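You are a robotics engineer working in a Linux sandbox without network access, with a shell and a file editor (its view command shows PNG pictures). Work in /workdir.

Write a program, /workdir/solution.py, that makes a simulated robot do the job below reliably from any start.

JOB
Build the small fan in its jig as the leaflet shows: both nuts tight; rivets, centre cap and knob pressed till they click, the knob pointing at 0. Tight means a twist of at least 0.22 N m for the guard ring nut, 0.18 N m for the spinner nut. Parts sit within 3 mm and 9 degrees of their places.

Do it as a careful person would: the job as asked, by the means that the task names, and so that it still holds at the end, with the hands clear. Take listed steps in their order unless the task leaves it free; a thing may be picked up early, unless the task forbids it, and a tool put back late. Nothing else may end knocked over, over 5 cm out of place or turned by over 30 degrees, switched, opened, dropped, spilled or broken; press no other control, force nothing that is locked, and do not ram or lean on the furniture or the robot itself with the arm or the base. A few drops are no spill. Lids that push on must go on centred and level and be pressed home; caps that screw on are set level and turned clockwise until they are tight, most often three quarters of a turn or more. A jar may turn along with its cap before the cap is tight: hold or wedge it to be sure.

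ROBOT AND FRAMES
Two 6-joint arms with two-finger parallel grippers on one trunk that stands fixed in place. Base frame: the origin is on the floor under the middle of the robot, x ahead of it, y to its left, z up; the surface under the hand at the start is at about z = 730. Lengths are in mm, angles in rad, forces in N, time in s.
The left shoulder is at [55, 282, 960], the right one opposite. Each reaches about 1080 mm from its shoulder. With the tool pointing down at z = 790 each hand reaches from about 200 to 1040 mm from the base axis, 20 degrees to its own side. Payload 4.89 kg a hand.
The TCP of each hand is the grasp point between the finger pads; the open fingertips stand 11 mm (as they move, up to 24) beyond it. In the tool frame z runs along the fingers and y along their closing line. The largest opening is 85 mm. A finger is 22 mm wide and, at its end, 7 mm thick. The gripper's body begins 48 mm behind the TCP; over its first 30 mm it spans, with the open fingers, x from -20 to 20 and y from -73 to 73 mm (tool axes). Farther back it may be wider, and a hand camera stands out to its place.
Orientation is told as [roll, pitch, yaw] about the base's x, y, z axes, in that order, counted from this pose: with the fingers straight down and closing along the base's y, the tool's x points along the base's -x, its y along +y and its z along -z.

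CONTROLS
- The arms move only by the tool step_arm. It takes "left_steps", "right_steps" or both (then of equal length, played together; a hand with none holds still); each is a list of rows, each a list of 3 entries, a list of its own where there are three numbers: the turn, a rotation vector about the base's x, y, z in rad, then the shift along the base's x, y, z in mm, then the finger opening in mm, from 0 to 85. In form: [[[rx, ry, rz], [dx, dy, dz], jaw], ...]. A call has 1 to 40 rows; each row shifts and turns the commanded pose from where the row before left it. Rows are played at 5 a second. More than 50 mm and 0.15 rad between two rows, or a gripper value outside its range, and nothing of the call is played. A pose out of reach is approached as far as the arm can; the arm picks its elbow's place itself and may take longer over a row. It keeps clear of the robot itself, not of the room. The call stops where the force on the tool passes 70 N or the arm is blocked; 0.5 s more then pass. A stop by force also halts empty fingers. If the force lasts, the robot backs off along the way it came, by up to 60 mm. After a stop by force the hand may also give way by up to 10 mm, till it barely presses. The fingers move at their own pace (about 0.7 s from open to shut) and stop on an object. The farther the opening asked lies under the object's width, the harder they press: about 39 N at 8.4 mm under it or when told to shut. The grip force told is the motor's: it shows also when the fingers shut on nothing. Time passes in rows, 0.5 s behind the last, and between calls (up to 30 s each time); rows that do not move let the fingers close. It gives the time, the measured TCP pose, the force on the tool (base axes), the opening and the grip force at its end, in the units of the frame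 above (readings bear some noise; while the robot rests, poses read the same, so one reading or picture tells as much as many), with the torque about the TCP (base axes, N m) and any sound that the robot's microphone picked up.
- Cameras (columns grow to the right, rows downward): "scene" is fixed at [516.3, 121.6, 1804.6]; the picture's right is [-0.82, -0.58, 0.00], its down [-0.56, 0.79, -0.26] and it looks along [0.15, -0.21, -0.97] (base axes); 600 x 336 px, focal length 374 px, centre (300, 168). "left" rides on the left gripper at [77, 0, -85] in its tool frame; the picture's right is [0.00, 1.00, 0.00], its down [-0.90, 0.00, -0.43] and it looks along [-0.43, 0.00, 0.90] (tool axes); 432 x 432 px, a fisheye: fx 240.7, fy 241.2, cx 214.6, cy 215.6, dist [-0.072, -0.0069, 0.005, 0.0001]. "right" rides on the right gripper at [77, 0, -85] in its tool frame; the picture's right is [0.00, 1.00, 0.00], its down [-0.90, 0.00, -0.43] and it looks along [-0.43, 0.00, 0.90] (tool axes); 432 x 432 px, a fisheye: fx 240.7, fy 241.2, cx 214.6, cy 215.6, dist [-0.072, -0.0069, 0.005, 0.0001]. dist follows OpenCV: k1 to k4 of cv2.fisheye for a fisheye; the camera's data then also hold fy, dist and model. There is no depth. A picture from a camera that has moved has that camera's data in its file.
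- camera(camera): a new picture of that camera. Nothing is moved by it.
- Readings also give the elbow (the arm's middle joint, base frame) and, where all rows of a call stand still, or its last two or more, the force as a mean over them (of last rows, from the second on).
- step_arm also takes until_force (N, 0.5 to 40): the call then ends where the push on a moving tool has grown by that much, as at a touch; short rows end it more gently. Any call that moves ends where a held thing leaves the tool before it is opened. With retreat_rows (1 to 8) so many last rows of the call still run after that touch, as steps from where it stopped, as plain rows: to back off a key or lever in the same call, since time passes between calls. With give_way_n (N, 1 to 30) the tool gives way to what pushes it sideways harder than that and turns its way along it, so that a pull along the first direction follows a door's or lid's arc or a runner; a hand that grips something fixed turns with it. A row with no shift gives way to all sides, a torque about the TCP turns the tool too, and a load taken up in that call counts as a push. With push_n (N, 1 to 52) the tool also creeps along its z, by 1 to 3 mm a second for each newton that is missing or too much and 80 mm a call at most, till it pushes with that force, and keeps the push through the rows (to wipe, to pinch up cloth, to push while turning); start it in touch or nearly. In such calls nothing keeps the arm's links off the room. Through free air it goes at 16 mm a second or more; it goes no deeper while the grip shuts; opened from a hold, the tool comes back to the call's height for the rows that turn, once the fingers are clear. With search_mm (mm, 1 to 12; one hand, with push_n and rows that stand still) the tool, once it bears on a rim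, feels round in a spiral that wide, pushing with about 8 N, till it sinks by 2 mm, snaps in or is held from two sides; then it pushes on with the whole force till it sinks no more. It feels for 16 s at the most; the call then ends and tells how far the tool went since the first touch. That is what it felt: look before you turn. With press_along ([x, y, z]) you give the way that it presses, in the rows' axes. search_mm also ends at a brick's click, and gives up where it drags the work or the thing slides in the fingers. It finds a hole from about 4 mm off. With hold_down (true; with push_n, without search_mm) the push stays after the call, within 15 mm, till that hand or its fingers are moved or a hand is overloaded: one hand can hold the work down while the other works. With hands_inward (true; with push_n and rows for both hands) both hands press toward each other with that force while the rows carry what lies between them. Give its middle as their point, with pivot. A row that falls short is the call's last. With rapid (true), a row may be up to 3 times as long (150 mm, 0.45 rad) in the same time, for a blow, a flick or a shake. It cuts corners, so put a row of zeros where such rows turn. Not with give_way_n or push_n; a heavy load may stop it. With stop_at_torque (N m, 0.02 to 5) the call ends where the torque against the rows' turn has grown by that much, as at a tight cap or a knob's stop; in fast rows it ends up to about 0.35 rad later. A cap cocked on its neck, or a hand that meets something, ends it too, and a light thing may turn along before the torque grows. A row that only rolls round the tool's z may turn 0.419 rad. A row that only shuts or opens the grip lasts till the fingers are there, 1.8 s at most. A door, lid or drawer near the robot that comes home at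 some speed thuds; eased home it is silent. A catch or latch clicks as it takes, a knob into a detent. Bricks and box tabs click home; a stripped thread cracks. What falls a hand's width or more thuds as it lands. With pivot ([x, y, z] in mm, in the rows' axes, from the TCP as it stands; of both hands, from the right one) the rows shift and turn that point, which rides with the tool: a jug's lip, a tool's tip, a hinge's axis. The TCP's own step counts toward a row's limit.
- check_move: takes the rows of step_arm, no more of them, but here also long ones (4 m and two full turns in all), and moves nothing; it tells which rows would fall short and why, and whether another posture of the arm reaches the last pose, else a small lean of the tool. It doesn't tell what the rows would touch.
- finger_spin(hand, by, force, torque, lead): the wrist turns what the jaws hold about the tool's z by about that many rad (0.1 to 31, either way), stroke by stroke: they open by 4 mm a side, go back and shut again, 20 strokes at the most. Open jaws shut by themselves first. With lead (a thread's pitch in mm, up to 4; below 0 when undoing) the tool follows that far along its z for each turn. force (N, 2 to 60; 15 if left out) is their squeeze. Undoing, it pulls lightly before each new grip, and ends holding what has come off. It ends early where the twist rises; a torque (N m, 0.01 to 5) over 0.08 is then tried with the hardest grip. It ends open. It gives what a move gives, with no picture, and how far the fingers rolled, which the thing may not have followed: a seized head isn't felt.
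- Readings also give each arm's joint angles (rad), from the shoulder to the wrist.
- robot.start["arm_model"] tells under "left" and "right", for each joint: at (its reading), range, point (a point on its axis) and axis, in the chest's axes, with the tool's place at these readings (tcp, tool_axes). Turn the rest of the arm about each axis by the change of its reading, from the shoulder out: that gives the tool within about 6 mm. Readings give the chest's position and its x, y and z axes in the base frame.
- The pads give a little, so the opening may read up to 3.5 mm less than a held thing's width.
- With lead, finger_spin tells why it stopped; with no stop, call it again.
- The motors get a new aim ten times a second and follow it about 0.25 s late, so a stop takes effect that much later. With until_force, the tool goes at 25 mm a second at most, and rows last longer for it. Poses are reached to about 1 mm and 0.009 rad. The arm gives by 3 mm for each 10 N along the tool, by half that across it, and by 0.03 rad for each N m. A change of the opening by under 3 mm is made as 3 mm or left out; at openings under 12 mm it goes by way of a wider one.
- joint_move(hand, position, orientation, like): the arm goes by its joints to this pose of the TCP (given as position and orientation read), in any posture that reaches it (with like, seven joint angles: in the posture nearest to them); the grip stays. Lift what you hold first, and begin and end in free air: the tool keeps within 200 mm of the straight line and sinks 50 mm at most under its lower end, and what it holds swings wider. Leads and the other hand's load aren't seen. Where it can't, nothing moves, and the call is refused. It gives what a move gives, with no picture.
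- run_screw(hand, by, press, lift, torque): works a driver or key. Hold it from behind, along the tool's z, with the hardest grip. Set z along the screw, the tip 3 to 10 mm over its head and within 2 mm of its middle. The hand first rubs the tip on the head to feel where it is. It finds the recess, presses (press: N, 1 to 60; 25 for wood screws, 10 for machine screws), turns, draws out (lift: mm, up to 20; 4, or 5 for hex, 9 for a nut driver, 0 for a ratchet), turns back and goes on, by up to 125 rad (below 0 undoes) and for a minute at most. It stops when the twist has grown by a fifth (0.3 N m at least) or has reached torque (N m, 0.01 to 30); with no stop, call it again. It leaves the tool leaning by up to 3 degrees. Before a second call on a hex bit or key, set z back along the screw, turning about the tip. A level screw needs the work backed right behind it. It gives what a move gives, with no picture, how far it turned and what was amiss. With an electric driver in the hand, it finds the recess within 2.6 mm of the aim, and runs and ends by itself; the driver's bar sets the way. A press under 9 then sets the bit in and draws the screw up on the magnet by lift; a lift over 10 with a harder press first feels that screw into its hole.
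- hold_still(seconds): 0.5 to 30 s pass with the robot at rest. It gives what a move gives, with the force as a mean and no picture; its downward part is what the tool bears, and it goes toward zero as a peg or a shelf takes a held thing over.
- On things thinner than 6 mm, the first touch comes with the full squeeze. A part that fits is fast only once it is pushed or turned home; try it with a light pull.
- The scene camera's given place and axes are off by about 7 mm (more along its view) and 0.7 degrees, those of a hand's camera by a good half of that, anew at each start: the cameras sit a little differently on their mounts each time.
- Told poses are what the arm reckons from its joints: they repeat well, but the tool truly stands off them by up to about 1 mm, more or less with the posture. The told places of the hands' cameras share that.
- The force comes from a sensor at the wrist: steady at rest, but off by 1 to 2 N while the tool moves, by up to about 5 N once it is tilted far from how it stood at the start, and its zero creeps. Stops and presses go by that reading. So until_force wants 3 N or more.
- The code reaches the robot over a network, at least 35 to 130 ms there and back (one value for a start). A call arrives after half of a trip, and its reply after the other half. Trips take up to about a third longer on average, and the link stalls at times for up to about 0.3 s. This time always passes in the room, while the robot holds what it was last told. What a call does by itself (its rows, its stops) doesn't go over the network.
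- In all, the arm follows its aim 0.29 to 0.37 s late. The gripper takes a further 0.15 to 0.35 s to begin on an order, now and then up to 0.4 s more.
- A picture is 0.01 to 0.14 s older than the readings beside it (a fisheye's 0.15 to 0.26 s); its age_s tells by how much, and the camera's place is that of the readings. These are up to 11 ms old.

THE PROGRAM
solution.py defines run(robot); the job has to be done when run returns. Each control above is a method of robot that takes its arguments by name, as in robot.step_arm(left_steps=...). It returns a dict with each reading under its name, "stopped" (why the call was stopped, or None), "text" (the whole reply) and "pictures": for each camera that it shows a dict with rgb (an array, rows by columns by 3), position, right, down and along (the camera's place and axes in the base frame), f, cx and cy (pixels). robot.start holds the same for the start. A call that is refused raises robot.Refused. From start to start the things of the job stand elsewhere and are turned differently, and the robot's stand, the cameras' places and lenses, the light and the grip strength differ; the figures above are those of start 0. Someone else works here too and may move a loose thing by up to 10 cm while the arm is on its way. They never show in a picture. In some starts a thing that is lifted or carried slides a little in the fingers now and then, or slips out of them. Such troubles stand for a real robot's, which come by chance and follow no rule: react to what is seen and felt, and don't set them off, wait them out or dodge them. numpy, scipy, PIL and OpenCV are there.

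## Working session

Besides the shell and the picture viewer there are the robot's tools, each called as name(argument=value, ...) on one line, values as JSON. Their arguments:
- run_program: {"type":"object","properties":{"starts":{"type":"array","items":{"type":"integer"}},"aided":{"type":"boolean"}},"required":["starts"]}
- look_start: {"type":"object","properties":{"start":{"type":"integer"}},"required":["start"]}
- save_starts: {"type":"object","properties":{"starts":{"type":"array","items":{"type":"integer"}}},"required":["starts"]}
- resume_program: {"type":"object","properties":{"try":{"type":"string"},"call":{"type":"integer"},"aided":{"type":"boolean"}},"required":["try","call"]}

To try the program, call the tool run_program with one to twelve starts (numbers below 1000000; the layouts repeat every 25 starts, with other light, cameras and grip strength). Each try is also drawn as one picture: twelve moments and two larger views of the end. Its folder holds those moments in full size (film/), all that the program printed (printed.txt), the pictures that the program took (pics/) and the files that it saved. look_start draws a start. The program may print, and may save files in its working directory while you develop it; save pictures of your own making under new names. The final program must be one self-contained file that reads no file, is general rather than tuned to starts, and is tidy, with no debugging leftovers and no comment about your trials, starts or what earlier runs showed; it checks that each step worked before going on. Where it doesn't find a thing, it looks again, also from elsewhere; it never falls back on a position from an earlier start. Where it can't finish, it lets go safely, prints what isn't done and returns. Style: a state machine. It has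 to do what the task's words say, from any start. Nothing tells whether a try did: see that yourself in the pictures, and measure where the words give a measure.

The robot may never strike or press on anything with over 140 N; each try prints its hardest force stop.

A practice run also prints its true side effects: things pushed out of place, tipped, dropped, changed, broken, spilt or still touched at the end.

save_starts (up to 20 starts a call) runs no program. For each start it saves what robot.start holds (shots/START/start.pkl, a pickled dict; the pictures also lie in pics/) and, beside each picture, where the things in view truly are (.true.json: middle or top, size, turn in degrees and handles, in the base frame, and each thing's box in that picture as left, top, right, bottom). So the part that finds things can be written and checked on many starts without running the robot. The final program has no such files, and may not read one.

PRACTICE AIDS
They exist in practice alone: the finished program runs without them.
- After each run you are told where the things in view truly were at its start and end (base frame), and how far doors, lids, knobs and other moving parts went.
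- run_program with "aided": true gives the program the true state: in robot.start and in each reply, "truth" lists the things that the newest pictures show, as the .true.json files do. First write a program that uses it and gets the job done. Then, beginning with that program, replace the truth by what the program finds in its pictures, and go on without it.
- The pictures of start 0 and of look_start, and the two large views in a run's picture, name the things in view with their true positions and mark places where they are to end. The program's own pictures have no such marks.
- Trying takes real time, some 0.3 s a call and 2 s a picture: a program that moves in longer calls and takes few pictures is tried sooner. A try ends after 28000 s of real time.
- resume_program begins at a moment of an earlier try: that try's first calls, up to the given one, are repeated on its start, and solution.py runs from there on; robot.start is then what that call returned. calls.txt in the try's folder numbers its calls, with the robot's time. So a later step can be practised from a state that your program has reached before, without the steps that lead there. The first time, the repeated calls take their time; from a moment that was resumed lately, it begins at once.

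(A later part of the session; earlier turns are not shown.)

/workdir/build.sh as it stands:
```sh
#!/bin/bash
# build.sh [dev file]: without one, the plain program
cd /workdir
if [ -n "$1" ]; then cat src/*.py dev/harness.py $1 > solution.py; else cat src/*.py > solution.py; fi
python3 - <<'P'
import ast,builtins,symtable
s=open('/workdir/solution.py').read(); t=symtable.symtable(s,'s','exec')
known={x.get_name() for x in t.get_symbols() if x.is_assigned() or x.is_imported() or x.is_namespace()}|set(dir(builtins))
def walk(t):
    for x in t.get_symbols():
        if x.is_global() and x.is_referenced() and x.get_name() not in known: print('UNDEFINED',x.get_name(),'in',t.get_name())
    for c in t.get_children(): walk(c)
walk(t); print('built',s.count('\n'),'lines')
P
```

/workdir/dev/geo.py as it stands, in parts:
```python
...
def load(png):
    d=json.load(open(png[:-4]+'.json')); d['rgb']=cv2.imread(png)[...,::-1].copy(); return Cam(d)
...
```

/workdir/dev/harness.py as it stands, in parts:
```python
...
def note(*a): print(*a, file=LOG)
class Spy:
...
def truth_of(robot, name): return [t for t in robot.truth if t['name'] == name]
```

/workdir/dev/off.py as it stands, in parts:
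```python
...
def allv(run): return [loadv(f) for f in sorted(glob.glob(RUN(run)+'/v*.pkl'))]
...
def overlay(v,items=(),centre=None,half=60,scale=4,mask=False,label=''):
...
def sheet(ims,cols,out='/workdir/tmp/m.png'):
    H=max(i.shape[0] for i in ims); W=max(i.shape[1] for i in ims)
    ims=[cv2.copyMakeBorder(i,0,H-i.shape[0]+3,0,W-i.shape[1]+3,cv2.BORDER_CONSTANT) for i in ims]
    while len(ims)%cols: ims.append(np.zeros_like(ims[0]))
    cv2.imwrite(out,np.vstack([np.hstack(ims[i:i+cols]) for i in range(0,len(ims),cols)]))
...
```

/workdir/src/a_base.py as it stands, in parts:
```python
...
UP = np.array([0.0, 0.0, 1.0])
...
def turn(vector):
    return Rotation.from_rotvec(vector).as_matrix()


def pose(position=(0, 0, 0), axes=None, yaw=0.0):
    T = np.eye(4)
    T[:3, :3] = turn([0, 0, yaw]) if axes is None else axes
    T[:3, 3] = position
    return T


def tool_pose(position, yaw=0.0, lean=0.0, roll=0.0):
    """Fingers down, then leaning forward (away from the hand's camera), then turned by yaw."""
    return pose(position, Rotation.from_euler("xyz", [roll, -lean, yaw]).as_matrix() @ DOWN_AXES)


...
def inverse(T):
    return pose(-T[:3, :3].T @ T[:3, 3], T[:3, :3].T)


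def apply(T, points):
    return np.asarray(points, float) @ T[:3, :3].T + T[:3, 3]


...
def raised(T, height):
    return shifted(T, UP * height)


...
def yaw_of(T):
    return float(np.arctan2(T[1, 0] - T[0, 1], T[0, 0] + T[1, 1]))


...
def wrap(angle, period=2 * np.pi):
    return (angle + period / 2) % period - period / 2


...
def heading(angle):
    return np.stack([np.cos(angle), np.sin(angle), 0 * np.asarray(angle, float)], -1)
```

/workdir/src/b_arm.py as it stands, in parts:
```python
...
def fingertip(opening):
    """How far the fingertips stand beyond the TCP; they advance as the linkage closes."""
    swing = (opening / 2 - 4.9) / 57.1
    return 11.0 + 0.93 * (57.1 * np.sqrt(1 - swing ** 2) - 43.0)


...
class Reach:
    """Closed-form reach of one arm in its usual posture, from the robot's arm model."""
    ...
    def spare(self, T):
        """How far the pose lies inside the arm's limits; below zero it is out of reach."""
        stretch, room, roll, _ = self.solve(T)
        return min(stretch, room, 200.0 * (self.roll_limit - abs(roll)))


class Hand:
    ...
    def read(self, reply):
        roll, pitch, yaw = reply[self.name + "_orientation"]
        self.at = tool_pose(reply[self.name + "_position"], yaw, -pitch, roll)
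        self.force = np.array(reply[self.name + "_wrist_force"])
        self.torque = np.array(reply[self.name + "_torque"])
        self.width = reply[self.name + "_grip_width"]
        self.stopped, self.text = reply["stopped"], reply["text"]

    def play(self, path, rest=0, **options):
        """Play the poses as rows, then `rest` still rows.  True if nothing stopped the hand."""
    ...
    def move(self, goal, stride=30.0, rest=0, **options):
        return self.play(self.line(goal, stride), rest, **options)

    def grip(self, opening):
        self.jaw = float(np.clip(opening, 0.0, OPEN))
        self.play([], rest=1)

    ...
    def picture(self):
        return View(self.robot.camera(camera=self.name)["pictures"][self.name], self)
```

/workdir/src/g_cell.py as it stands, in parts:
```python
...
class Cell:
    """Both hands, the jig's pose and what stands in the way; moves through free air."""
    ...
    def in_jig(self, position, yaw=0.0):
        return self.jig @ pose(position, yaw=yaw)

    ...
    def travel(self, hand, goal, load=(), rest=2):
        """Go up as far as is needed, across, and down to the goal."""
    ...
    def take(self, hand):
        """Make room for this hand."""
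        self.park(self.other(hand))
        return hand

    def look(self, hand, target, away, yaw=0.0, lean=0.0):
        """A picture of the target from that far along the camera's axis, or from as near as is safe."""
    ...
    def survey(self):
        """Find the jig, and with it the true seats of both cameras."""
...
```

```bash
cd /workdir && cat > tmp/a.py <<'E'
exec(open('dev/off.py').read())
d=pickle.load(open('shots/0/start.pkl','rb'))
R={h:Reach(d['arm_model'][h],np.array(d['chest position'])) for h in('left','right')}
for M in [(717,-108),(717,-58),(767,-108),(767,-58),(767,-8),(817,-108),(817,-58),(817,-8),(867,-58),(867,-8)]:
    print(M,{h:[int(R[h].spare(tool_pose([M[0],M[1],z]))) for z in (790,850,890,930)] for h in R}, 'rim L',[int(R['left'].spare(tool_pose([M[0]-108*np.cos(a),M[1]+108*np.sin(a),930],yaw=1.57-a))) for a in (0,0.4,1.2,1.57)], 'right at (-169,100)',int(R['right'].spare(tool_pose([M[0]-169,M[1]+100,790]))),int(R['right'].spare(tool_pose([M[0]-169,M[1]+245,790]))),int(R['right'].spare(tool_pose([M[0]-169,M[1]+365,790]))))
E
python3 tmp/a.py; head -5 runs/010*/calls.txt; tail -3 runs/010*/calls.txt; tail -2 runs/010*/log.txt; grep -c . runs/008*/calls.txt; tail -3 runs/008*/calls.txt
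```

```text
(717, -108) {'left': [81, 73, 64, 54], 'right': [197, 188, 178, 166]} rim L [133, 154, 143, 116] right at (-169,100) 287 184 89
(717, -58) {'left': [111, 103, 94, 84], 'right': [174, 165, 156, 144]} rim L [165, 185, 169, 140] right at (-169,100) 253 145 48
(767, -108) {'left': [41, 33, 25, 16], 'right': [151, 142, 133, 122]} rim L [97, 117, 103, 74] right at (-169,100) 248 150 59
(767, -58) {'left': [70, 62, 54, 44], 'right': [130, 121, 112, 101]} rim L [128, 146, 128, 98] right at (-169,100) 216 113 19
(767, -8) {'left': [97, 89, 81, 70], 'right': [106, 97, 89, 78]} rim L [157, 173, 150, 119] right at (-169,100) 182 74 -21
(817, -108) {'left': [0, -6, -14, -23], 'right': [105, 96, 88, 78]} rim L [60, 79, 61, 32] right at (-169,100) 207 114 27
(817, -58) {'left': [28, 20, 13, 3], 'right': [85, 76, 68, 58]} rim L [90, 107, 85, 55] right at (-169,100) 177 79 -11
(817, -8) {'left': [54, 46, 38, 28], 'right': [62, 54, 46, 36]} rim L [118, 132, 107, 75] right at (-169,100) 144 42 -51
(867, -58) {'left': [-14, -21, -29, -38], 'right': [39, 31, 23, 14]} rim L [50, 66, 42, 11] right at (-169,100) 136 43 -44
(867, -8) {'left': [10, 2, -4, -14], 'right': [17, 9, 2, -6]} rim L [77, 90, 62, 30] right at (-169,100) 106 7 -82
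1 3.5 s step_arm
2 7.7 s step_arm
3 7.8 s camera
4 10.0 s step_arm
5 10.1 s camera
92 228.6 s hold_still
93 229.6 s step_arm
94 230.5 s step_arm
#94 t230 L  1r d[0.0, 0.0, 20.0] j85 -> 562.1,147.7,769.4 o -0.002,-0.003,0.004 F 0.3,0.4,0 T -0.05,0.04,-0.03 w 85.2/0 
#95 t230 L  1r d[0.0, 0.0, 0.0] j85 -> 562.1,147.7,769.4 o -0.002,-0.003,0.004 F -0.1,0.6,-0.1 T -0.08,-0.02,-0.03 w 85.2/0 
33
31 83.6 s step_arm
32 83.7 s camera
33 87.2 s step_arm
```

```bash
cd /workdir && cat >> dev/harness.py <<'E'
def checkpoint(c, label='', extra=None):
    n = c.robot.n; pickle.dump((c, extra), open('ck%04d.pkl' % n, 'wb')); note('CHECKPOINT', n, label)
def restore(robot, run, n):
    import glob
    d = glob.glob('/workdir/runs/%03d_*' % run)[0]
    spy = Spy(robot, n); c, extra = pickle.load(open(d + '/ck%04d.pkl' % n, 'rb'))
    c.robot = c.left.robot = c.right.robot = spy
    return spy, c, extra
def true_pose(robot, name, k=0):
    t = truth_of(robot, name)[k]; note('TRUTH', name, t['centre'], t['yaw'], t['tilt'])
    return pose(np.array(t['centre'], float) - UP * t['size'][2] / 2, yaw=np.radians(t['yaw'] + 90))
E
cat > dev/e3.py <<'E'
def run(robot):
    robot=Spy(robot); c=Cell(robot); c.survey(); note('jig',c.jig[:3,3],yaw_of(c.jig),c.left.mount,c.right.mount); checkpoint(c,'surveyed')
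    h=c.left
    B=true_pose(robot,'white guard basket'); c.stacks['b']=[(B[0,3],B[1,3],140,790)]
    c.look(h,B[:3,3]+UP*30,220,0,-0.3); c.look(h,B[:3,3]+UP*30,200,1.57,0.1)
    y=wrap(yaw_of(B),np.pi/2); B=pose(B[:3,3],yaw=y)
    G=tool_pose([-108,0,35+24],yaw=1.57)   # in the basket's frame
    h.grip(24); c.travel(h,raised(B@G,45)); h.picture()
    h.move(B@G,stride=5,until_force=8); h.picture(); h.grip(0); h.picture()
    h.move(raised(h.aim,40),stride=10,rest=2); h.picture(); c.stacks.pop('b')
    load=apply(inverse(G),np.vstack([heading(np.arange(16)*np.pi/8)*r+UP*z for r,z in((43,0),(80,10),(110,33),(132,42))]))
    goal=c.in_jig([0,0,83])@G
    c.travel(h,raised(goal,55),load); h.picture(); B2=true_pose(robot,'white guard basket'); checkpoint(c,'basket above',G)
    h.move(raised(goal,18),stride=4,until_force=5); h.picture(); true_pose(robot,'white guard basket')
    h.move(raised(goal,-3),stride=2,until_force=5); h.picture(); true_pose(robot,'white guard basket'); checkpoint(c,'basket down',G)
    h.grip(24); h.picture(); h.move(raised(h.aim,50),stride=10,rest=2); h.picture(); true_pose(robot,'white guard basket')
    c.stacks['basket']=[(*c.jig[:2,3],135,865)]
    c.look(h,apply(c.jig,[0,0,90]),170,0,-0.4); true_pose(robot,'white guard basket'); checkpoint(c,'basket off')
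E
./build.sh dev/e3.py
```

```text
built 683 lines
```

run_program(starts=[10], aided=true)

```text
start 10: the program crashed; ended at 61 s after 24 calls; force stops 0; side effects: none; picture: runs/011_start10/film.png
truly, at the start (base frame, mm): white guard basket middle [737.0, 112.0, 764.0], turned -75.0 degrees; rotor hub middle [548.0, 67.0, 748.0], turned -90.0 degrees; rotor blade middle [544.0, -214.0, 752.0], turned 0.0 degrees; rotor blade middle [544.0, -292.0, 752.0], turned 0.0 degrees; rotor blade middle [544.0, -370.0, 752.0], turned 0.0 degrees; green-rimmed grille middle [718.0, -378.0, 760.0], turned -90.0 degrees; guard ring nut middle [548.0, -8.0, 746.0], turned -90.0 degrees; spinner nut middle [548.0, 137.0, 749.0], turned -90.0 degrees; push rivet middle [523.0, -443.0, 753.0], turned -90.0 degrees; push rivet middle [568.0, -443.0, 753.0], turned -90.0 degrees; push rivet middle [523.0, -486.0, 753.0], turned -90.0 degrees; push rivet middle [568.0, -486.0, 753.0], turned -90.0 degrees; centre cap middle [548.0, 257.0, 747.0], turned -90.0 degrees; dial knob middle [548.0, 197.0, 747.0], turned -65.0 degrees; small fan body middle [634.0, -108.0, 800.0], turned -90.0 degrees; fan jig board middle [663.0, -108.0, 792.0], turned -90.0 degrees
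truly, at the end (base frame, mm): white guard basket middle [737.0, 112.0, 764.0], turned -75.0 degrees; rotor hub middle [548.0, 67.0, 748.0], turned -90.0 degrees; rotor blade middle [544.0, -214.0, 752.0], turned 0.0 degrees; rotor blade middle [544.0, -292.0, 752.0], turned 0.0 degrees; rotor blade middle [544.0, -370.0, 752.0], turned 0.0 degrees; green-rimmed grille middle [718.0, -378.0, 760.0], turned -90.0 degrees; guard ring nut middle [548.0, -8.0, 746.0], turned -90.0 degrees; spinner nut middle [548.0, 137.0, 749.0], turned -90.0 degrees; push rivet middle [523.0, -443.0, 753.0], turned -90.0 degrees; push rivet middle [568.0, -443.0, 753.0], turned -90.0 degrees; push rivet middle [523.0, -486.0, 753.0], turned -90.0 degrees; push rivet middle [568.0, -486.0, 753.0], turned -90.0 degrees; centre cap middle [548.0, 257.0, 747.0], turned -90.0 degrees; dial knob middle [548.0, 197.0, 747.0], turned -65.0 degrees; small fan body middle [634.0, -108.0, 800.0], turned -90.0 degrees; fan jig board middle [663.0, -108.0, 792.0], turned -90.0 degrees
Traceback (most recent call last):
  File "solution.py", line 667, in run
    robot=Spy(robot); c=Cell(robot); c.survey(); note('jig',c.jig[:3,3],yaw_of(c.jig),c.left.mount,c.right.mount); checkpoint(c,'surveyed')
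                                                                                                                   ~~~~~~~~~~^^^^^^^^^^^^^^
  File "solution.py", line 656, in checkpoint
    n = c.robot.n; pickle.dump((c, extra), open('ck%04d.pkl' % n, 'wb')); note('CHECKPOINT', n, label)
                   ~~~~~~~~~~~^^^^^^^^^^^^^^^^^^^^^^^^^^^^^^^^^^^^^^^^^^
_pickle.PicklingError: Can't pickle <class '<run_path>.Cell'>: import of module '<run_path>' failed
```

```bash
cd /workdir && python3 - <<'E'
s=open('dev/harness.py').read()
i=s.index('def checkpoint'); j=s.index('def true_pose')
s=s[:i]+'''class _P(pickle.Pickler):
    def persistent_id(s, o):
        if isinstance(o, Spy): return 'spy'
        if (isinstance(o, type) or callable(o) and hasattr(o, '__code__')) and getattr(o, '__qualname__', '') in globals() and globals()[o.__qualname__] is o and o.__module__ == Spy.__module__: return o.__qualname__
def checkpoint(c, label='', extra=None):
    n = c.robot.n
    with open('ck%04d.pkl' % n, 'wb') as f: _P(f).dump((c, extra))
    note('CHECKPOINT', n, label)
def restore(robot, run, n):
    import glob
    d = glob.glob('/workdir/runs/%03d_*' % run)[0]; spy = Spy(robot, n)
    class U(pickle.Unpickler):
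        def persistent_load(s, k): return spy if k == 'spy' else globals()[k]
    c, extra = U(open(d + '/ck%04d.pkl' % n, 'rb')).load()
    return spy, c, extra
'''+s[j:]
open('dev/harness.py','w').write(s)
E
./build.sh dev/e3.py; cat > tmp/t.py <<'E'
import runpy,pickle,types,os
os.chdir('/workdir/tmp'); g=runpy.run_path('/workdir/solution.py')
st=pickle.load(open('/workdir/shots/0/start.pkl','rb'))
r=types.SimpleNamespace(start=st,Refused=Exception); sp=g['Spy'](r); c=g['Cell'](sp); g['checkpoint'](c,'x'); print(os.path.getsize('ck0000.pkl'))
E
python3 tmp/t.py
```

```text
built 690 lines
2318
```

run_program(starts=[10], aided=true)

```text
start 10: the program ran to its end; ended at 102 s after 49 calls; force stops 0; side effects: none; picture: runs/012_start10/film.png
truly, at the start (base frame, mm): white guard basket middle [737.0, 112.0, 764.0], turned -75.0 degrees; rotor hub middle [548.0, 67.0, 748.0], turned -90.0 degrees; rotor blade middle [544.0, -214.0, 752.0], turned 0.0 degrees; rotor blade middle [544.0, -292.0, 752.0], turned 0.0 degrees; rotor blade middle [544.0, -370.0, 752.0], turned 0.0 degrees; green-rimmed grille middle [718.0, -378.0, 760.0], turned -90.0 degrees; guard ring nut middle [548.0, -8.0, 746.0], turned -90.0 degrees; spinner nut middle [548.0, 137.0, 749.0], turned -90.0 degrees; push rivet middle [523.0, -443.0, 753.0], turned -90.0 degrees; push rivet middle [568.0, -443.0, 753.0], turned -90.0 degrees; push rivet middle [523.0, -486.0, 753.0], turned -90.0 degrees; push rivet middle [568.0, -486.0, 753.0], turned -90.0 degrees; centre cap middle [548.0, 257.0, 747.0], turned -90.0 degrees; dial knob middle [548.0, 197.0, 747.0], turned -65.0 degrees; small fan body middle [634.0, -108.0, 800.0], turned -90.0 degrees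; fan jig board middle [663.0, -108.0, 792.0], turned -90.0 degrees
truly, at the end (base frame, mm): white guard basket middle [718.0, -108.0, 839.0], turned -91.0 degrees; rotor hub middle [548.0, 67.0, 748.0], turned -90.0 degrees; rotor blade middle [544.0, -214.0, 752.0], turned 0.0 degrees; rotor blade middle [544.0, -292.0, 752.0], turned 0.0 degrees; rotor blade middle [544.0, -370.0, 752.0], turned 0.0 degrees; green-rimmed grille middle [718.0, -378.0, 760.0], turned -90.0 degrees; guard ring nut middle [548.0, -8.0, 746.0], turned -90.0 degrees; spinner nut middle [548.0, 137.0, 749.0], turned -90.0 degrees; push rivet middle [523.0, -443.0, 753.0], turned -90.0 degrees; push rivet middle [568.0, -443.0, 753.0], turned -90.0 degrees; push rivet middle [523.0, -486.0, 753.0], turned -90.0 degrees; push rivet middle [568.0, -486.0, 753.0], turned -90.0 degrees; centre cap middle [548.0, 257.0, 747.0], turned -90.0 degrees; dial knob middle [548.0, 197.0, 747.0], turned -65.0 degrees; small fan body middle [634.0, -108.0, 800.0], turned -90.0 degrees; fan jig board middle [663.0, -108.0, 792.0], turned -90.0 degrees
```

```bash
cd /workdir; sed -n '24,$p' runs/012*/log.txt | cut -c1-330
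```

```text
#24 camera left
jig [ 717.38 -108.16  730.17] 0.0029499885720244592 [-5.12  1.28 -4.06 -0.01  0.01 -0.01] [ 1.38 -3.37  2.08 -0.    0.   -0.01]
CHECKPOINT 24 surveyed
TRUTH white guard basket [737.0, 112.0, 764.0] -75.0 0
#25 t67 L  23r d[115.1, 237.7, -57.2] j85 -> 756.5,110.7,884.5 o -0.004,0.3,-0.003 F 0,-0.9,-0.2 T 0.1,-0.03,-0.01 w 85.2/0 
#26 camera left
#27 t73 L  24r d[-16.8, -18.5, -19.6] j85 -> 740.1,92.5,864.3 o -0.003,-0.1,1.567 F 0.2,0.2,-0.4 T -0.03,0.04,0.02 w 85.2/0 
#28 camera left
#29 t75 L  1r d[0.0, 0.0, 0.0] j24 -> 740.1,92.5,864.3 o -0.003,-0.1,1.567 F 0.3,0.1,-0.3 T -0.03,0.05,0.02 w 23.6/0 
#30 t77 L  9r d[-104.3, -9.5, -20.2] j24 -> 635.7,83.2,844.4 o -0.003,-0.002,1.835 F 0,-0.1,-0.2 T 0.01,0.01,0.01 w 23.6/0 
#31 camera left
#32 t80 L  9r d[0.0, 0.0, -45.0] j24 {'until_force': 8}-> 635.6,83,799.7 o -0.003,-0.002,1.835 F 0.5,0,0.5 T -0.01,0.07,0.02 w 23.6/0 
#33 camera left
#34 t82 L  1r d[0.0, 0.0, 0.0] j0 -> 635.6,83,799.3 o -0.002,-0.004,1.835 F 0.4,0.4,0.3 T -0.01,0.11,0.06 w 3.1/37 
#35 camera left
#36 t84 L  6r d[0.0, 0.0, 40.0] j0 -> 636.2,83.6,839.4 o 0,-0.002,1.835 F 0.1,0.3,-1 T -0.07,0.09,0.01 w 3.1/37 
#37 camera left
#38 t87 L  14r d[-23.3, -192.5, 89.2] j0 -> 612.5,-109.4,928.4 o -0.002,0.004,1.574 F -0.5,0.4,-0.7 T -0.05,0.02,0.03 w 3.1/37 
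#39 camera left
TRUTH white guard basket [720.0, -110.0, 892.0] -91.0 1
CHECKPOINT 39 basket above
#40 t90 L  10r d[0.0, 0.0, -37.0] j0 {'until_force': 5}-> 612.5,-109.3,891.5 o -0.002,0.004,1.574 F -0.1,0.2,-0.6 T -0.02,0.04,0.02 w 3.1/37 
#41 camera left
TRUTH white guard basket [719.0, -110.0, 854.0] -91.0 1
#42 t92 L  11r d[0.0, 0.0, -21.0] j0 {'until_force': 5}-> 611.5,-109.3,883.8 o -0.001,-0.002,1.581 F -2.3,0.2,1 T 0.07,0.06,0.08 w 3.1/38 stopped in row 7 (left hand): the force on the tool changed by as much as was asked; the commanded pose now lies on the row's line, as far along as the tool got
#43 camera left
TRUTH white guard basket [719.0, -109.0, 851.0] -90.0 1
CHECKPOINT 43 basket down
#44 t94 L  1r d[0.0, 0.0, 0.0] j24 -> 612.5,-109,882.9 o -0.002,-0.002,1.572 F 0.1,0.2,-0.1 T -0.02,0.02,0.01 w 23.9/0 
#45 camera left
#46 t96 L  7r d[0.0, 0.0, 50.0] j24 -> 612.2,-108.9,932.9 o -0.002,-0.002,1.572 F 0.4,0.2,-0.7 T -0.03,0.05,0 w 23.9/0 
#47 camera left
TRUTH white guard basket [718.0, -108.0, 839.0] -91.0 0
#48 t102 L  24r d[94.7, 32.2, -28.1] j24 -> 706.2,-77.1,905.2 o 0,0.405,-0.007 F 0.4,-0.7,0.1 T 0.06,0.01,0.02 w 23.9/0 
#49 camera left
TRUTH white guard basket [718.0, -108.0, 839.0] -91.0 0
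CHECKPOINT 49 basket off
```

```bash
cd /workdir && cat > tmp/a.py <<'E'
exec(open('dev/off.py').read())
vs={v.n:v for v in allv(12)}
sheet([overlay(vs[n],scale=1) for n in (31,37,39,43,47,49)],3)
E
python3 tmp/a.py
```

```text
(no output)
```

View /workdir/tmp/m.png

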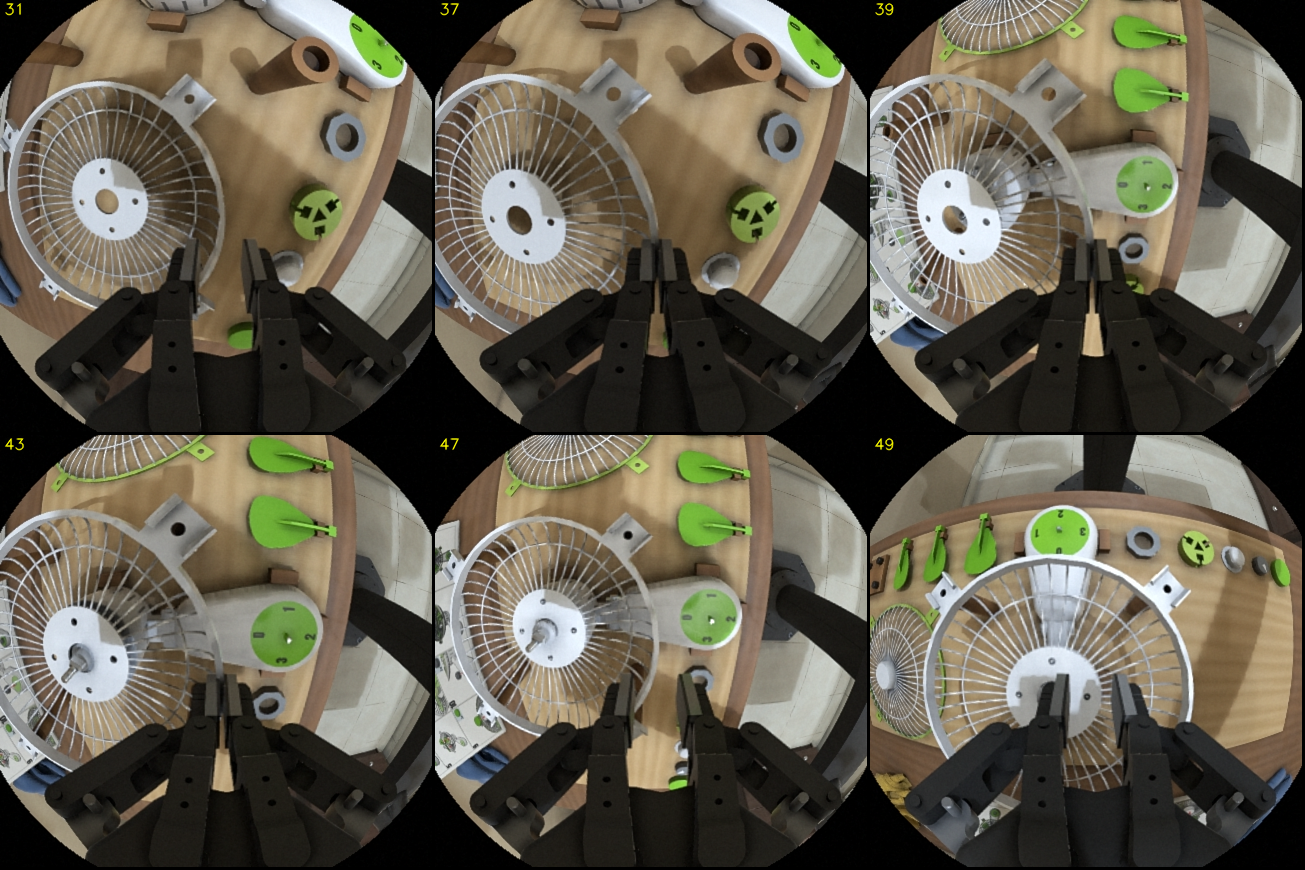

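```bash
cd /workdir && cat >> dev/harness.py <<'E'
def dev_pick(c, h, P, z, width, yaw=0.0, lean=0.0, jaw=0, extra=16):
    """grip part at P (bottom frame) with the fingertips at height z over its bottom"""
    G = tool_pose([0, 0, z], yaw, lean) @ pose([0, 0, -fingertip(width)])
    W = pose(P[:3, 3]) @ G
    h.grip(width + extra); c.travel(h, raised(W, 35)); h.picture()
    h.move(W, stride=6, until_force=8); h.grip(jaw); h.picture(); h.move(raised(h.aim, 40), stride=10, rest=2); h.picture()
    return inverse(P) @ W
def spin(h, **kw):
    h.read(h.robot.finger_spin(hand=h.name, **kw)); h.aim = h.at; h.jaw = h.width
E
cat > dev/e4.py <<'E'
def run(robot):
    robot,c,_=restore(robot,12,49); h=c.take(c.right); h.grip(85)
    c.look(h,apply(c.jig,[0,0,90]),170,0,-0.4); c.look(h,apply(c.jig,[0,0,90]),170,1.57,0.2)
    c.look(h,apply(c.jig,[-169,100,15]),150,0,-0.3); P=true_pose(robot,'guard ring nut')
    G=dev_pick(c,h,P,5,42); goal=c.in_jig([0,0,85])@G
    c.travel(h,raised(goal,55)); h.picture(); true_pose(robot,'guard ring nut')
    h.move(raised(goal,20),stride=5,until_force=5)
    h.move(raised(goal,-2),stride=2,until_force=5); h.picture(); true_pose(robot,'guard ring nut'); checkpoint(c,'nut touched',G)
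    h.play([],rest=3,push_n=8); h.picture(); true_pose(robot,'guard ring nut')
    for k in range(3):
        spin(h,by=6.0,force=20,torque=0.35,lead=2); h.picture(); true_pose(robot,'guard ring nut'); note(h.text)
    h.grip(60); h.move(raised(h.aim,55),stride=10,rest=2); h.picture(); true_pose(robot,'guard ring nut'); checkpoint(c,'nut done')
E
./build.sh dev/e4.py
```

```text
built 693 lines
```

resume_program(try="runs/012_start10", call=49, aided=true)

```text
start 10: the program ran to its end; ended at 234 s after 32 calls; force stops 0; side effects: none; picture: runs/013_start10/film.png
truly, at the start (base frame, mm): white guard basket middle [737.0, 112.0, 764.0], turned -75.0 degrees; rotor hub middle [548.0, 67.0, 748.0], turned -90.0 degrees; rotor blade middle [544.0, -214.0, 752.0], turned 0.0 degrees; rotor blade middle [544.0, -292.0, 752.0], turned 0.0 degrees; rotor blade middle [544.0, -370.0, 752.0], turned 0.0 degrees; green-rimmed grille middle [718.0, -378.0, 760.0], turned -90.0 degrees; guard ring nut middle [548.0, -8.0, 746.0], turned -90.0 degrees; spinner nut middle [548.0, 137.0, 749.0], turned -90.0 degrees; push rivet middle [523.0, -443.0, 753.0], turned -90.0 degrees; push rivet middle [568.0, -443.0, 753.0], turned -90.0 degrees; push rivet middle [523.0, -486.0, 753.0], turned -90.0 degrees; push rivet middle [568.0, -486.0, 753.0], turned -90.0 degrees; centre cap middle [548.0, 257.0, 747.0], turned -90.0 degrees; dial knob middle [548.0, 197.0, 747.0], turned -65.0 degrees; small fan body middle [634.0, -108.0, 800.0], turned -90.0 degrees; fan jig board middle [663.0, -108.0, 792.0], turned -90.0 degrees
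truly, at the end (base frame, mm): white guard basket middle [719.0, -107.0, 839.0], turned -90.0 degrees; rotor hub middle [548.0, 67.0, 748.0], turned -90.0 degrees; rotor blade middle [544.0, -214.0, 752.0], turned 0.0 degrees; rotor blade middle [544.0, -292.0, 752.0], turned 0.0 degrees; rotor blade middle [544.0, -370.0, 752.0], turned 0.0 degrees; green-rimmed grille middle [718.0, -378.0, 760.0], turned -90.0 degrees; guard ring nut middle [718.0, -107.0, 830.0], turned -43.0 degrees; spinner nut middle [548.0, 137.0, 749.0], turned -90.0 degrees; push rivet middle [523.0, -443.0, 753.0], turned -90.0 degrees; push rivet middle [568.0, -443.0, 753.0], turned -90.0 degrees; push rivet middle [523.0, -486.0, 753.0], turned -90.0 degrees; push rivet middle [568.0, -486.0, 753.0], turned -90.0 degrees; centre cap middle [548.0, 257.0, 747.0], turned -90.0 degrees; dial knob middle [548.0, 197.0, 747.0], turned -65.0 degrees; small fan body middle [634.0, -107.0, 800.0], turned -90.0 degrees; fan jig board middle [663.0, -108.0, 792.0], turned -90.0 degrees
```

```bash
cd /workdir; grep -v "^left_\|^right_\|^chest\|camera\|^time" runs/013*/log.txt | cut -c1-520
```

```text
#50 t108 L  26r d[-186.2, 547.1, 154.3] j24 -> 519.5,469.8,1059.2 o 0.004,0.002,-0.005 F 0.4,-0.5,-0.3 T 0.07,0.04,0 w 23.9/0 
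#51 t109 R  1r d[0.0, 0.0, 0.0] j85 -> 520.9,-470.1,1061.2 o 0,0.005,0 F 0.2,0.4,-0.3 T -0.05,0.04,0 w 85.2/0 
#52 t114 R  23r d[227.3, 361.8, -170.3] j85 -> 748.9,-109,890 o 0,0.403,0.003 F 0.1,1.3,0.2 T -0.19,0,0.07 w 85.2/0 
#54 t120 R  26r d[-29.9, -9.8, -1.7] j85 -> 718.1,-118,888.4 o 0,-0.194,1.569 F 0.4,0.4,0.2 T -0.03,0.1,0 w 85.2/0 
#56 t126 R  25r d[-154.0, 109.3, -19.2] j85 -> 564.7,-8.9,869.3 o 0,0.309,0.004 F -0.4,1.1,0.6 T -0.15,-0.07,0.03 w 85.2/0 
TRUTH guard ring nut [548.0, -8.0, 746.0] -90.0 0
#58 t128 R  1r d[0.0, 0.0, 0.0] j58 -> 564.8,-8.9,869.4 o 0,0.309,0.004 F -0.4,1,0.4 T -0.15,-0.05,0.04 w 58.3/0 
#59 t130 R  8r d[-15.4, 0.7, -67.9] j58 -> 548.9,-8,801 o 0.002,0.009,0.004 F 0.1,0.1,0.3 T -0.01,0.04,0.02 w 58/0 
#61 t132 R  6r d[0.0, 0.0, -35.0] j58 {'until_force': 8}-> 549.2,-7.8,766.1 o 0.002,0.009,0.004 F -0.1,0.5,0.8 T -0.05,0.01,0.02 w 58/0 
#62 t135 R  1r d[0.0, 0.0, 0.0] j0 -> 549.2,-7.8,766.2 o 0.002,0.009,0.004 F 0,0.6,0.8 T -0.07,0.01,0.02 w 44/42 
#64 t137 R  6r d[0.0, 0.0, 40.0] j0 -> 549.1,-8.1,806.7 o 0.002,0.009,0.004 F -0.1,0.2,-0.6 T -0.01,0,0 w 44/42 
#66 t140 R  15r d[169.4, -100.2, 91.2] j0 -> 718.5,-107.8,897.9 o 0.002,0.009,0.004 F -0.2,0.3,0 T -0.05,-0.01,0 w 44/41 
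TRUTH guard ring nut [717.0, -107.0, 878.0] -90.0 0
#68 t143 R  7r d[0.0, 0.0, -35.0] j0 {'until_force': 5}-> 718.4,-107.5,862.8 o 0.002,0.009,0.004 F -0.2,0.6,0.3 T -0.07,0,0.01 w 44/42 
#69 t145 R  11r d[0.0, 0.0, -22.0] j0 {'until_force': 5}-> 718.6,-107.9,856.2 o 0.004,0.009,0.004 F 0.2,0.3,0.6 T -0.02,0.02,0.02 w 44/42 stopped in row 6 (right hand): the force on the tool changed by as much as was asked; the commanded pose now lies on the row's line, as far along as the tool got
TRUTH guard ring nut [718.0, -107.0, 836.0] -92.0 0
CHECKPOINT 70 nut touched
#71 t146 R  3r d[0.0, 0.0, 0.0] j0 {'push_n': 8}-> 718.6,-107.8,856.1 o 0.004,0.007,0.004 F -2.1,-0.3,8.6 T -0.05,0.05,0.02 w 44/42 
TRUTH guard ring nut [718.0, -107.0, 836.0] -92.0 0
#73 t176 R finger_spin  {'by': 6.0, 'force': 20, 'torque': 0.35, 'lead': 2}-> 718.6,-108.2,855.1 o 0.012,0.007,0.288 F 0,0.4,0.1 T -0.05,0.01,0 w 64.8/0 fingers rolled: 6.004 | strokes: 4
TRUTH guard ring nut [718.0, -107.0, 834.0] -75.0 0
fingers rolled: 6.004
strokes: 4
#75 t209 R finger_spin  {'by': 6.0, 'force': 20, 'torque': 0.35, 'lead': 2}-> 718.4,-108.2,853.8 o 0.014,0.005,0.576 F -0.2,0.2,-0.1 T -0.04,0,-0.01 w 64.8/0 fingers rolled: 6.004 | strokes: 4
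TRUTH guard ring nut [718.0, -107.0, 832.0] -59.0 0
fingers rolled: 6.004
strokes: 4
#77 t230 R finger_spin  {'by': 6.0, 'force': 20, 'torque': 0.35, 'lead': 2}-> 718.3,-108.4,852.8 o 0.002,-0.005,-2.281 F 0.1,0.5,-0.1 T -0.05,0.03,0.02 w 64.8/0 fingers rolled: 6.004 | strokes: 3
TRUTH guard ring nut [718.0, -107.0, 830.0] -43.0 0
fingers rolled: 6.004
strokes: 3
#79 t231 R  1r d[0.0, 0.0, 0.0] j60 -> 718.3,-108.4,852.8 o 0.002,-0.005,-2.281 F -0.2,0.5,0.1 T -0.07,-0.01,0.02 w 59.5/0 
#80 t234 R  8r d[0.0, 0.0, 55.0] j60 -> 718.3,-108.5,907.7 o 0.002,-0.005,-2.281 F 0.1,0.2,-0.5 T -0.04,0.04,-0.01 w 59.5/0 
TRUTH guard ring nut [718.0, -107.0, 830.0] -43.0 0
CHECKPOINT 81 nut done
```

```bash
cd /workdir && cat > dev/e5.py <<'E'
def run(robot):
    robot,c,_=restore(robot,13,81); h=c.right
    h.move(raised(h.aim,-58),stride=8,until_force=6)
    for k in range(3):
        spin(h,by=31.0,force=20,torque=0.35,lead=2); h.picture(); true_pose(robot,'guard ring nut'); note(h.text.split('\n')[-4:])
        if h.stopped or 'twist' in h.text: break
    h.grip(60); h.move(raised(h.aim,55),stride=10,rest=2); h.grip(85)
    c.look(h,apply(c.jig,[0,0,100]),150,0,-0.4); c.look(h,apply(c.jig,[0,0,100]),150,1.57,0.3); true_pose(robot,'guard ring nut'); checkpoint(c,'nut done')
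    c.look(h,apply(c.jig,[-169,175,15]),150,0,-0.3); P=true_pose(robot,'rotor hub')
    G=dev_pick(c,h,P,7,49); goal=c.in_jig([0,0,104])@G
    c.travel(h,raised(goal,45)); h.picture(); true_pose(robot,'rotor hub')
    h.move(raised(goal,29),stride=5,until_force=5)
    h.move(raised(goal,-6),stride=2,until_force=5); h.picture(); true_pose(robot,'rotor hub'); checkpoint(c,'hub touched',G)
    h.play([],rest=5,push_n=15,search_mm=3); h.picture(); true_pose(robot,'rotor hub'); checkpoint(c,'hub pushed',G)
    h.move(raised(h.aim,3),stride=1,rest=3); h.picture(); true_pose(robot,'rotor hub')
    h.move(raised(h.aim,-3),stride=1,rest=3)
    h.grip(65); h.move(raised(h.aim,45),stride=10,rest=2); h.grip(85);  c.look(h,apply(c.jig,[0,0,120]),150,0,-0.4); true_pose(robot,'rotor hub'); checkpoint(c,'hub done')
E
./build.sh dev/e5.py; cat > dev/lg.sh <<'E'
#!/bin/bash
# lg.sh run [from call]
grep -v "^left_\|^right_\|^chest\| camera \(left\|right\)\|^time" /workdir/runs/$(printf %03d $1)_*/log.txt | sed 's/the commanded pose now lies.*//; s/the force on the tool changed by as much as was asked/TOUCH/; s/stopped in row/row/; s/ (\(right\|left\) hand)//' | awk -v n=${2:-0} 'BEGIN{p=(n==0)} /^#/{k=substr($1,2)+0; if(k>=n)p=1} p' | cut -c1-${3:-420}
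E
chmod +x dev/lg.sh
```

```text
built 698 lines
```

resume_program(try="runs/013_start10", call=81, aided=true)

```text
start 10: the program ran to its end; ended at 404 s after 37 calls; force stops 0; side effects: none; picture: runs/014_start10/film.png
truly, at the start (base frame, mm): white guard basket middle [737.0, 112.0, 764.0], turned -75.0 degrees; rotor hub middle [548.0, 67.0, 748.0], turned -90.0 degrees; rotor blade middle [544.0, -214.0, 752.0], turned 0.0 degrees; rotor blade middle [544.0, -292.0, 752.0], turned 0.0 degrees; rotor blade middle [544.0, -370.0, 752.0], turned 0.0 degrees; green-rimmed grille middle [718.0, -378.0, 760.0], turned -90.0 degrees; guard ring nut middle [548.0, -8.0, 746.0], turned -90.0 degrees; spinner nut middle [548.0, 137.0, 749.0], turned -90.0 degrees; push rivet middle [523.0, -443.0, 753.0], turned -90.0 degrees; push rivet middle [568.0, -443.0, 753.0], turned -90.0 degrees; push rivet middle [523.0, -486.0, 753.0], turned -90.0 degrees; push rivet middle [568.0, -486.0, 753.0], turned -90.0 degrees; centre cap middle [548.0, 257.0, 747.0], turned -90.0 degrees; dial knob middle [548.0, 197.0, 747.0], turned -65.0 degrees; small fan body middle [634.0, -108.0, 800.0], turned -90.0 degrees; fan jig board middle [663.0, -108.0, 792.0], turned -90.0 degrees
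truly, at the end (base frame, mm): white guard basket middle [718.0, -108.0, 839.0], turned -89.0 degrees; rotor hub middle [718.0, -108.0, 844.0], turned -89.0 degrees; rotor blade middle [544.0, -214.0, 752.0], turned 0.0 degrees; rotor blade middle [544.0, -292.0, 752.0], turned 0.0 degrees; rotor blade middle [544.0, -370.0, 752.0], turned 0.0 degrees; green-rimmed grille middle [718.0, -378.0, 760.0], turned -90.0 degrees; guard ring nut middle [718.0, -108.0, 824.0], turned -98.0 degrees; spinner nut middle [548.0, 137.0, 749.0], turned -90.0 degrees; push rivet middle [523.0, -443.0, 753.0], turned -90.0 degrees; push rivet middle [568.0, -443.0, 753.0], turned -90.0 degrees; push rivet middle [523.0, -486.0, 753.0], turned -90.0 degrees; push rivet middle [568.0, -486.0, 753.0], turned -90.0 degrees; centre cap middle [548.0, 257.0, 747.0], turned -90.0 degrees; dial knob middle [548.0, 197.0, 747.0], turned -65.0 degrees; small fan body middle [634.0, -109.0, 800.0], turned -90.0 degrees; fan jig board middle [663.0, -108.0, 792.0], turned -90.0 degrees
```

```bash
cd /workdir; dev/lg.sh 14; head -3 runs/014*/calls.txt; tail -2 runs/014*/calls.txt
```

```text
#82 t237 R  8r d[0.0, 0.0, -58.0] j60 {'until_force': 6}-> 718.4,-108.3,850.8 o 0.002,-0.006,-2.281 F -0.1,0.2,0.1 T -0.01,0,0.01 w 59.5/0 
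#83 t306 R finger_spin  {'by': 31.0, 'force': 20, 'torque': 0.35, 'lead': 2}-> 718.3,-108.2,847.3 o -0.002,-0.008,-2.454 F 0,0.3,0.2 T -0.03,0.02,-0.01 w 64.8/0 fingers rolled: 15.882 | strokes: 6
TRUTH guard ring nut [718.0, -107.0, 825.0] 125.0 0
['chest position: [0.0, 0.0, 960.1]', 'chest axes: [[1.0, 0.0, 0.0], [0.0, 1.0, 0.0], [0.0, 0.0, 1.0]]', 'fingers rolled: 15.882', 'strokes: 6']
#85 t344 R finger_spin  {'by': 31.0, 'force': 20, 'torque': 0.35, 'lead': 2}-> 717.7,-108,846.6 o 0.004,-0.002,0.791 F -0.1,0.3,0 T -0.03,0.02,-0.01 w 65.1/0 fingers rolled: 3.962 | strokes: 4 | stopped: the twist at the wrist rose to the torque asked for
TRUTH guard ring nut [718.0, -107.0, 824.0] -98.0 0
['chest axes: [[1.0, 0.0, 0.0], [0.0, 1.0, 0.0], [0.0, 0.0, 1.0]]', 'fingers rolled: 3.962', 'strokes: 4', 'stopped: the twist at the wrist rose to the torque asked for']
#87 t345 R  1r d[0.0, 0.0, 0.0] j60 -> 717.7,-108,846.6 o 0.004,-0.002,0.791 F -0.2,0,-0.1 T 0.01,-0.01,0 w 60.5/0 
#88 t348 R  8r d[0.0, 0.0, 55.0] j60 -> 717.5,-108.4,901.4 o 0.004,-0.002,0.791 F 0,0.2,-0.5 T -0.02,0.03,-0.01 w 60.5/0 
#89 t349 R  1r d[0.0, 0.0, 0.0] j85 -> 717.5,-108.4,901.4 o 0.004,-0.002,0.791 F 0,0.2,-0.4 T -0.03,0.02,-0.01 w 85.2/0 
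#90 t354 R  16r d[29.8, -0.2, -5.8] j85 -> 747.9,-107.9,896 o -0.002,0.398,0 F 0.1,1.1,-0.7 T -0.14,0.06,0.05 w 85.2/0 
#92 t360 R  27r d[-30.1, -13.8, -1.9] j85 -> 718,-122.3,893.7 o 0,-0.3,1.571 F 0.3,0.3,-0.3 T 0,0.09,-0.02 w 85.2/0 
TRUTH guard ring nut [718.0, -107.0, 824.0] -98.0 0
CHECKPOINT 93 nut done
#94 t366 R  27r d[-142.7, 188.3, -104.2] j85 -> 575,66.9,789.9 o 0,0.298,0.002 F -0.1,0.9,-0.2 T -0.12,0.03,0.02 w 85.2/0 
TRUTH rotor hub [548.0, 67.0, 748.0] -90.0 0
#96 t368 R  1r d[0.0, 0.0, 0.0] j65 -> 575,66.8,789.9 o 0,0.297,0.002 F -0.1,0.8,0.1 T -0.11,0.01,0.01 w 65.1/0 
#97 t370 R  7r d[-26.7, 0.7, 12.2] j65 -> 548.3,67.7,801.3 o 0.002,0.005,0.002 F 0.3,0.2,0.2 T -0.01,0.05,0 w 65.1/0 
#99 t372 R  6r d[0.0, 0.0, -35.0] j65 {'until_force': 8}-> 548.7,67.8,767.2 o 0.002,0.005,0.002 F -0.2,0.1,0.4 T -0.01,-0.02,0 w 65.1/0 
#100 t374 R  1r d[0.0, 0.0, 0.0] j0 -> 548.7,67.7,767.4 o 0.002,0.005,0.002 F -0.2,0.1,-0.2 T 0,-0.02,0 w 48.7/42 
#102 t376 R  6r d[0.0, 0.0, 40.0] j0 -> 548.4,67.6,807.4 o 0.002,0.005,0.002 F -0.4,0.1,-0.9 T 0,-0.04,-0.01 w 48.7/41 
#104 t380 R  16r d[169.4, -175.2, 100.2] j0 -> 718,-107.6,906.9 o -0.002,-0.002,0.002 F -0.2,0,-0.3 T -0.01,0,-0.01 w 48.7/41 
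TRUTH rotor hub [718.0, -107.0, 888.0] -90.0 1
#106 t382 R  4r d[0.0, 0.0, -16.0] j0 {'until_force': 5}-> 717.7,-107.7,891.1 o -0.002,0,0.002 F 0,-0.2,0 T 0.03,0.03,-0.01 w 48.7/42 
#107 t386 R  18r d[0.0, 0.0, -35.0] j0 {'until_force': 5}-> 717.8,-107.7,863.2 o -0.002,0,0.002 F 0,0.1,0.9 T -0.02,0,-0.01 w 48.7/42 row 18: TOUCH; 
TRUTH rotor hub [718.0, -107.0, 844.0] -90.0 0
CHECKPOINT 108 hub touched
#109 t393 R  5r d[0.0, 0.0, 0.0] j0 {'push_n': 15, 'search_mm': 3}-> 717.6,-109.2,863.4 o 0.009,-0.012,0.005 F -0.7,0.1,0.6 T -0.03,-0.02,-0.02 w 48.7/42 the right tool went since the first touch: [-0.3, -1.8, 0.1] | row 5: it sank and bears again, or is held from two sides; the commanded pose is now the measured one
TRUTH rotor hub [717.0, -109.0, 844.0] -90.0 1
CHECKPOINT 110 hub pushed
#111 t395 R  6r d[0.0, 0.0, 3.0] j0 -> 717.5,-109.4,866 o 0.009,-0.012,0.005 F -0.3,0.1,-0.4 T -0.01,-0.02,-0.02 w 48.7/42 
TRUTH rotor hub [717.0, -109.0, 847.0] -90.0 1
#113 t397 R  6r d[0.0, 0.0, -3.0] j0 -> 717.7,-109.5,863.4 o 0.009,-0.012,0.005 F 0,-0.1,2 T 0.02,0,-0.01 w 48.7/41 
#114 t398 R  1r d[0.0, 0.0, 0.0] j65 -> 717.6,-109.4,863.4 o 0.009,-0.012,0.005 F 0,-0.2,0.1 T 0.03,0.02,-0.01 w 65.7/0 
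#115 t400 R  7r d[0.0, 0.0, 45.0] j65 -> 717.6,-109.4,908.1 o 0.009,-0.012,0.005 F 0,0.2,-0.6 T -0.01,0.02,-0.02 w 65.7/0 
#116 t402 R  1r d[0.0, 0.0, 0.0] j85 -> 717.6,-109.4,908.1 o 0.009,-0.012,0.005 F -0.1,0.2,-0.4 T -0.02,0,-0.02 w 85.2/0 
#117 t404 R  9r d[30.9, 1.0, -16.6] j85 -> 748.9,-108.8,891.5 o -0.002,0.402,0.003 F 0,0.9,-0.1 T -0.11,0.02,0.02 w 85.2/0 
TRUTH rotor hub [718.0, -108.0, 844.0] -89.0 0
CHECKPOINT 118 hub done
1 4.1 s step_arm
2 7.7 s step_arm
3 7.8 s camera
117 404.4 s step_arm
118 404.5 s camera
```

```bash
cd /workdir && cat > dev/e6.py <<'E'
def run(robot):
    robot,c,_=restore(robot,14,118); h=c.right
    W=c.jig@tool_pose([0,0,112+21]); h.grip(65); c.travel(h,raised(W,25)); h.move(W,stride=5,until_force=6); h.grip(44)
    h.play([pose(W[:3,3],turn([0,0,-0.04*k])@W[:3,:3]) for k in range(1,7)],rest=1,stop_at_torque=0.2); h.picture(); true_pose(robot,'rotor hub')
    h.move(W,rest=2); h.grip(65); h.move(raised(h.aim,40),stride=10,rest=2); h.picture(); H=true_pose(robot,'rotor hub')
    for k,th in enumerate((0,2*np.pi/3,-2*np.pi/3)):
        h.grip(60)
        P=c.in_jig([-173.5-38,-105.5-78*k,17.5]); c.look(h,apply(P,[20,0,10]),140,0,-0.3)
        G=tool_pose([22,0,14.5-4.8+24]); h.grip(13); c.travel(h,raised(P@G,18)); h.picture()
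        h.move(P@G,stride=3,until_force=5); h.grip(0); h.picture(); h.move(raised(h.aim,20),stride=3); h.move(raised(h.aim,20),stride=10,rest=2); h.picture()
        goal=c.in_jig([0,0,0],yaw_of(H)+th)@pose([14.7,0,123-14.5])@G
        c.travel(h,raised(goal,40)); h.move(raised(goal,19),stride=5,rest=2); h.picture(); note('BL',[(t['centre'],t['yaw'],t['tilt']) for t in truth_of(robot,'rotor blade')]); checkpoint(c,'blade above',(G,goal))
        h.move(raised(goal,-2),stride=1.5,until_force=3); h.picture(); note('gap',h.at[2,3]-goal[2,3],'BL',[(t['centre'],t['yaw'],t['tilt']) for t in truth_of(robot,'rotor blade')])
        if h.at[2,3]-goal[2,3]>3:
            h.play([],rest=5,push_n=5,search_mm=2); h.picture(); note('gap',h.at[2,3]-goal[2,3],'BL',[(t['centre'],t['yaw'],t['tilt']) for t in truth_of(robot,'rotor blade')])
        h.grip(13); h.move(raised(h.aim,35),stride=8,rest=2); h.picture(); note('BL',[(t['centre'],t['yaw'],t['tilt']) for t in truth_of(robot,'rotor blade')]); H=true_pose(robot,'rotor hub'); checkpoint(c,'blade done')
E
./build.sh dev/e6.py
```

```text
built 697 lines
```

resume_program(try="runs/014_start10", call=118, aided=true)

```text
start 10: the program ran to its end; ended at 537 s after 74 calls; force stops 0; side effects: none; picture: runs/015_start10/film.png
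truly, at the start (base frame, mm): white guard basket middle [737.0, 112.0, 764.0], turned -75.0 degrees; rotor hub middle [548.0, 67.0, 748.0], turned -90.0 degrees; rotor blade middle [544.0, -214.0, 752.0], turned 0.0 degrees; rotor blade middle [544.0, -292.0, 752.0], turned 0.0 degrees; rotor blade middle [544.0, -370.0, 752.0], turned 0.0 degrees; green-rimmed grille middle [718.0, -378.0, 760.0], turned -90.0 degrees; guard ring nut middle [548.0, -8.0, 746.0], turned -90.0 degrees; spinner nut middle [548.0, 137.0, 749.0], turned -90.0 degrees; push rivet middle [523.0, -443.0, 753.0], turned -90.0 degrees; push rivet middle [568.0, -443.0, 753.0], turned -90.0 degrees; push rivet middle [523.0, -486.0, 753.0], turned -90.0 degrees; push rivet middle [568.0, -486.0, 753.0], turned -90.0 degrees; centre cap middle [548.0, 257.0, 747.0], turned -90.0 degrees; dial knob middle [548.0, 197.0, 747.0], turned -65.0 degrees; small fan body middle [634.0, -108.0, 800.0], turned -90.0 degrees; fan jig board middle [663.0, -108.0, 792.0], turned -90.0 degrees
truly, at the end (base frame, mm): white guard basket middle [718.0, -108.0, 839.0], turned -90.0 degrees; rotor hub middle [718.0, -108.0, 844.0], turned -91.0 degrees; rotor blade middle [770.0, -110.0, 839.0], turned -1.0 degrees; rotor blade middle [693.0, -62.0, 840.0], turned 119.0 degrees; rotor blade middle [693.0, -148.0, 846.0], turned -121.0 degrees; green-rimmed grille middle [718.0, -378.0, 760.0], turned -90.0 degrees; guard ring nut middle [718.0, -108.0, 824.0], turned -99.0 degrees; spinner nut middle [548.0, 137.0, 749.0], turned -90.0 degrees; push rivet middle [523.0, -443.0, 753.0], turned -90.0 degrees; push rivet middle [523.0, -486.0, 753.0], turned -90.0 degrees; centre cap middle [548.0,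 257.0, 747.0], turned -90.0 degrees; dial knob middle [548.0, 197.0, 747.0], turned -65.0 degrees; small fan body middle [634.0, -107.0, 800.0], turned -90.0 degrees; fan jig board middle [663.0, -108.0, 792.0], turned -90.0 degrees; small fan leaflet middle [1016.0, -66.0, 863.0], turned -88.0 degrees
```

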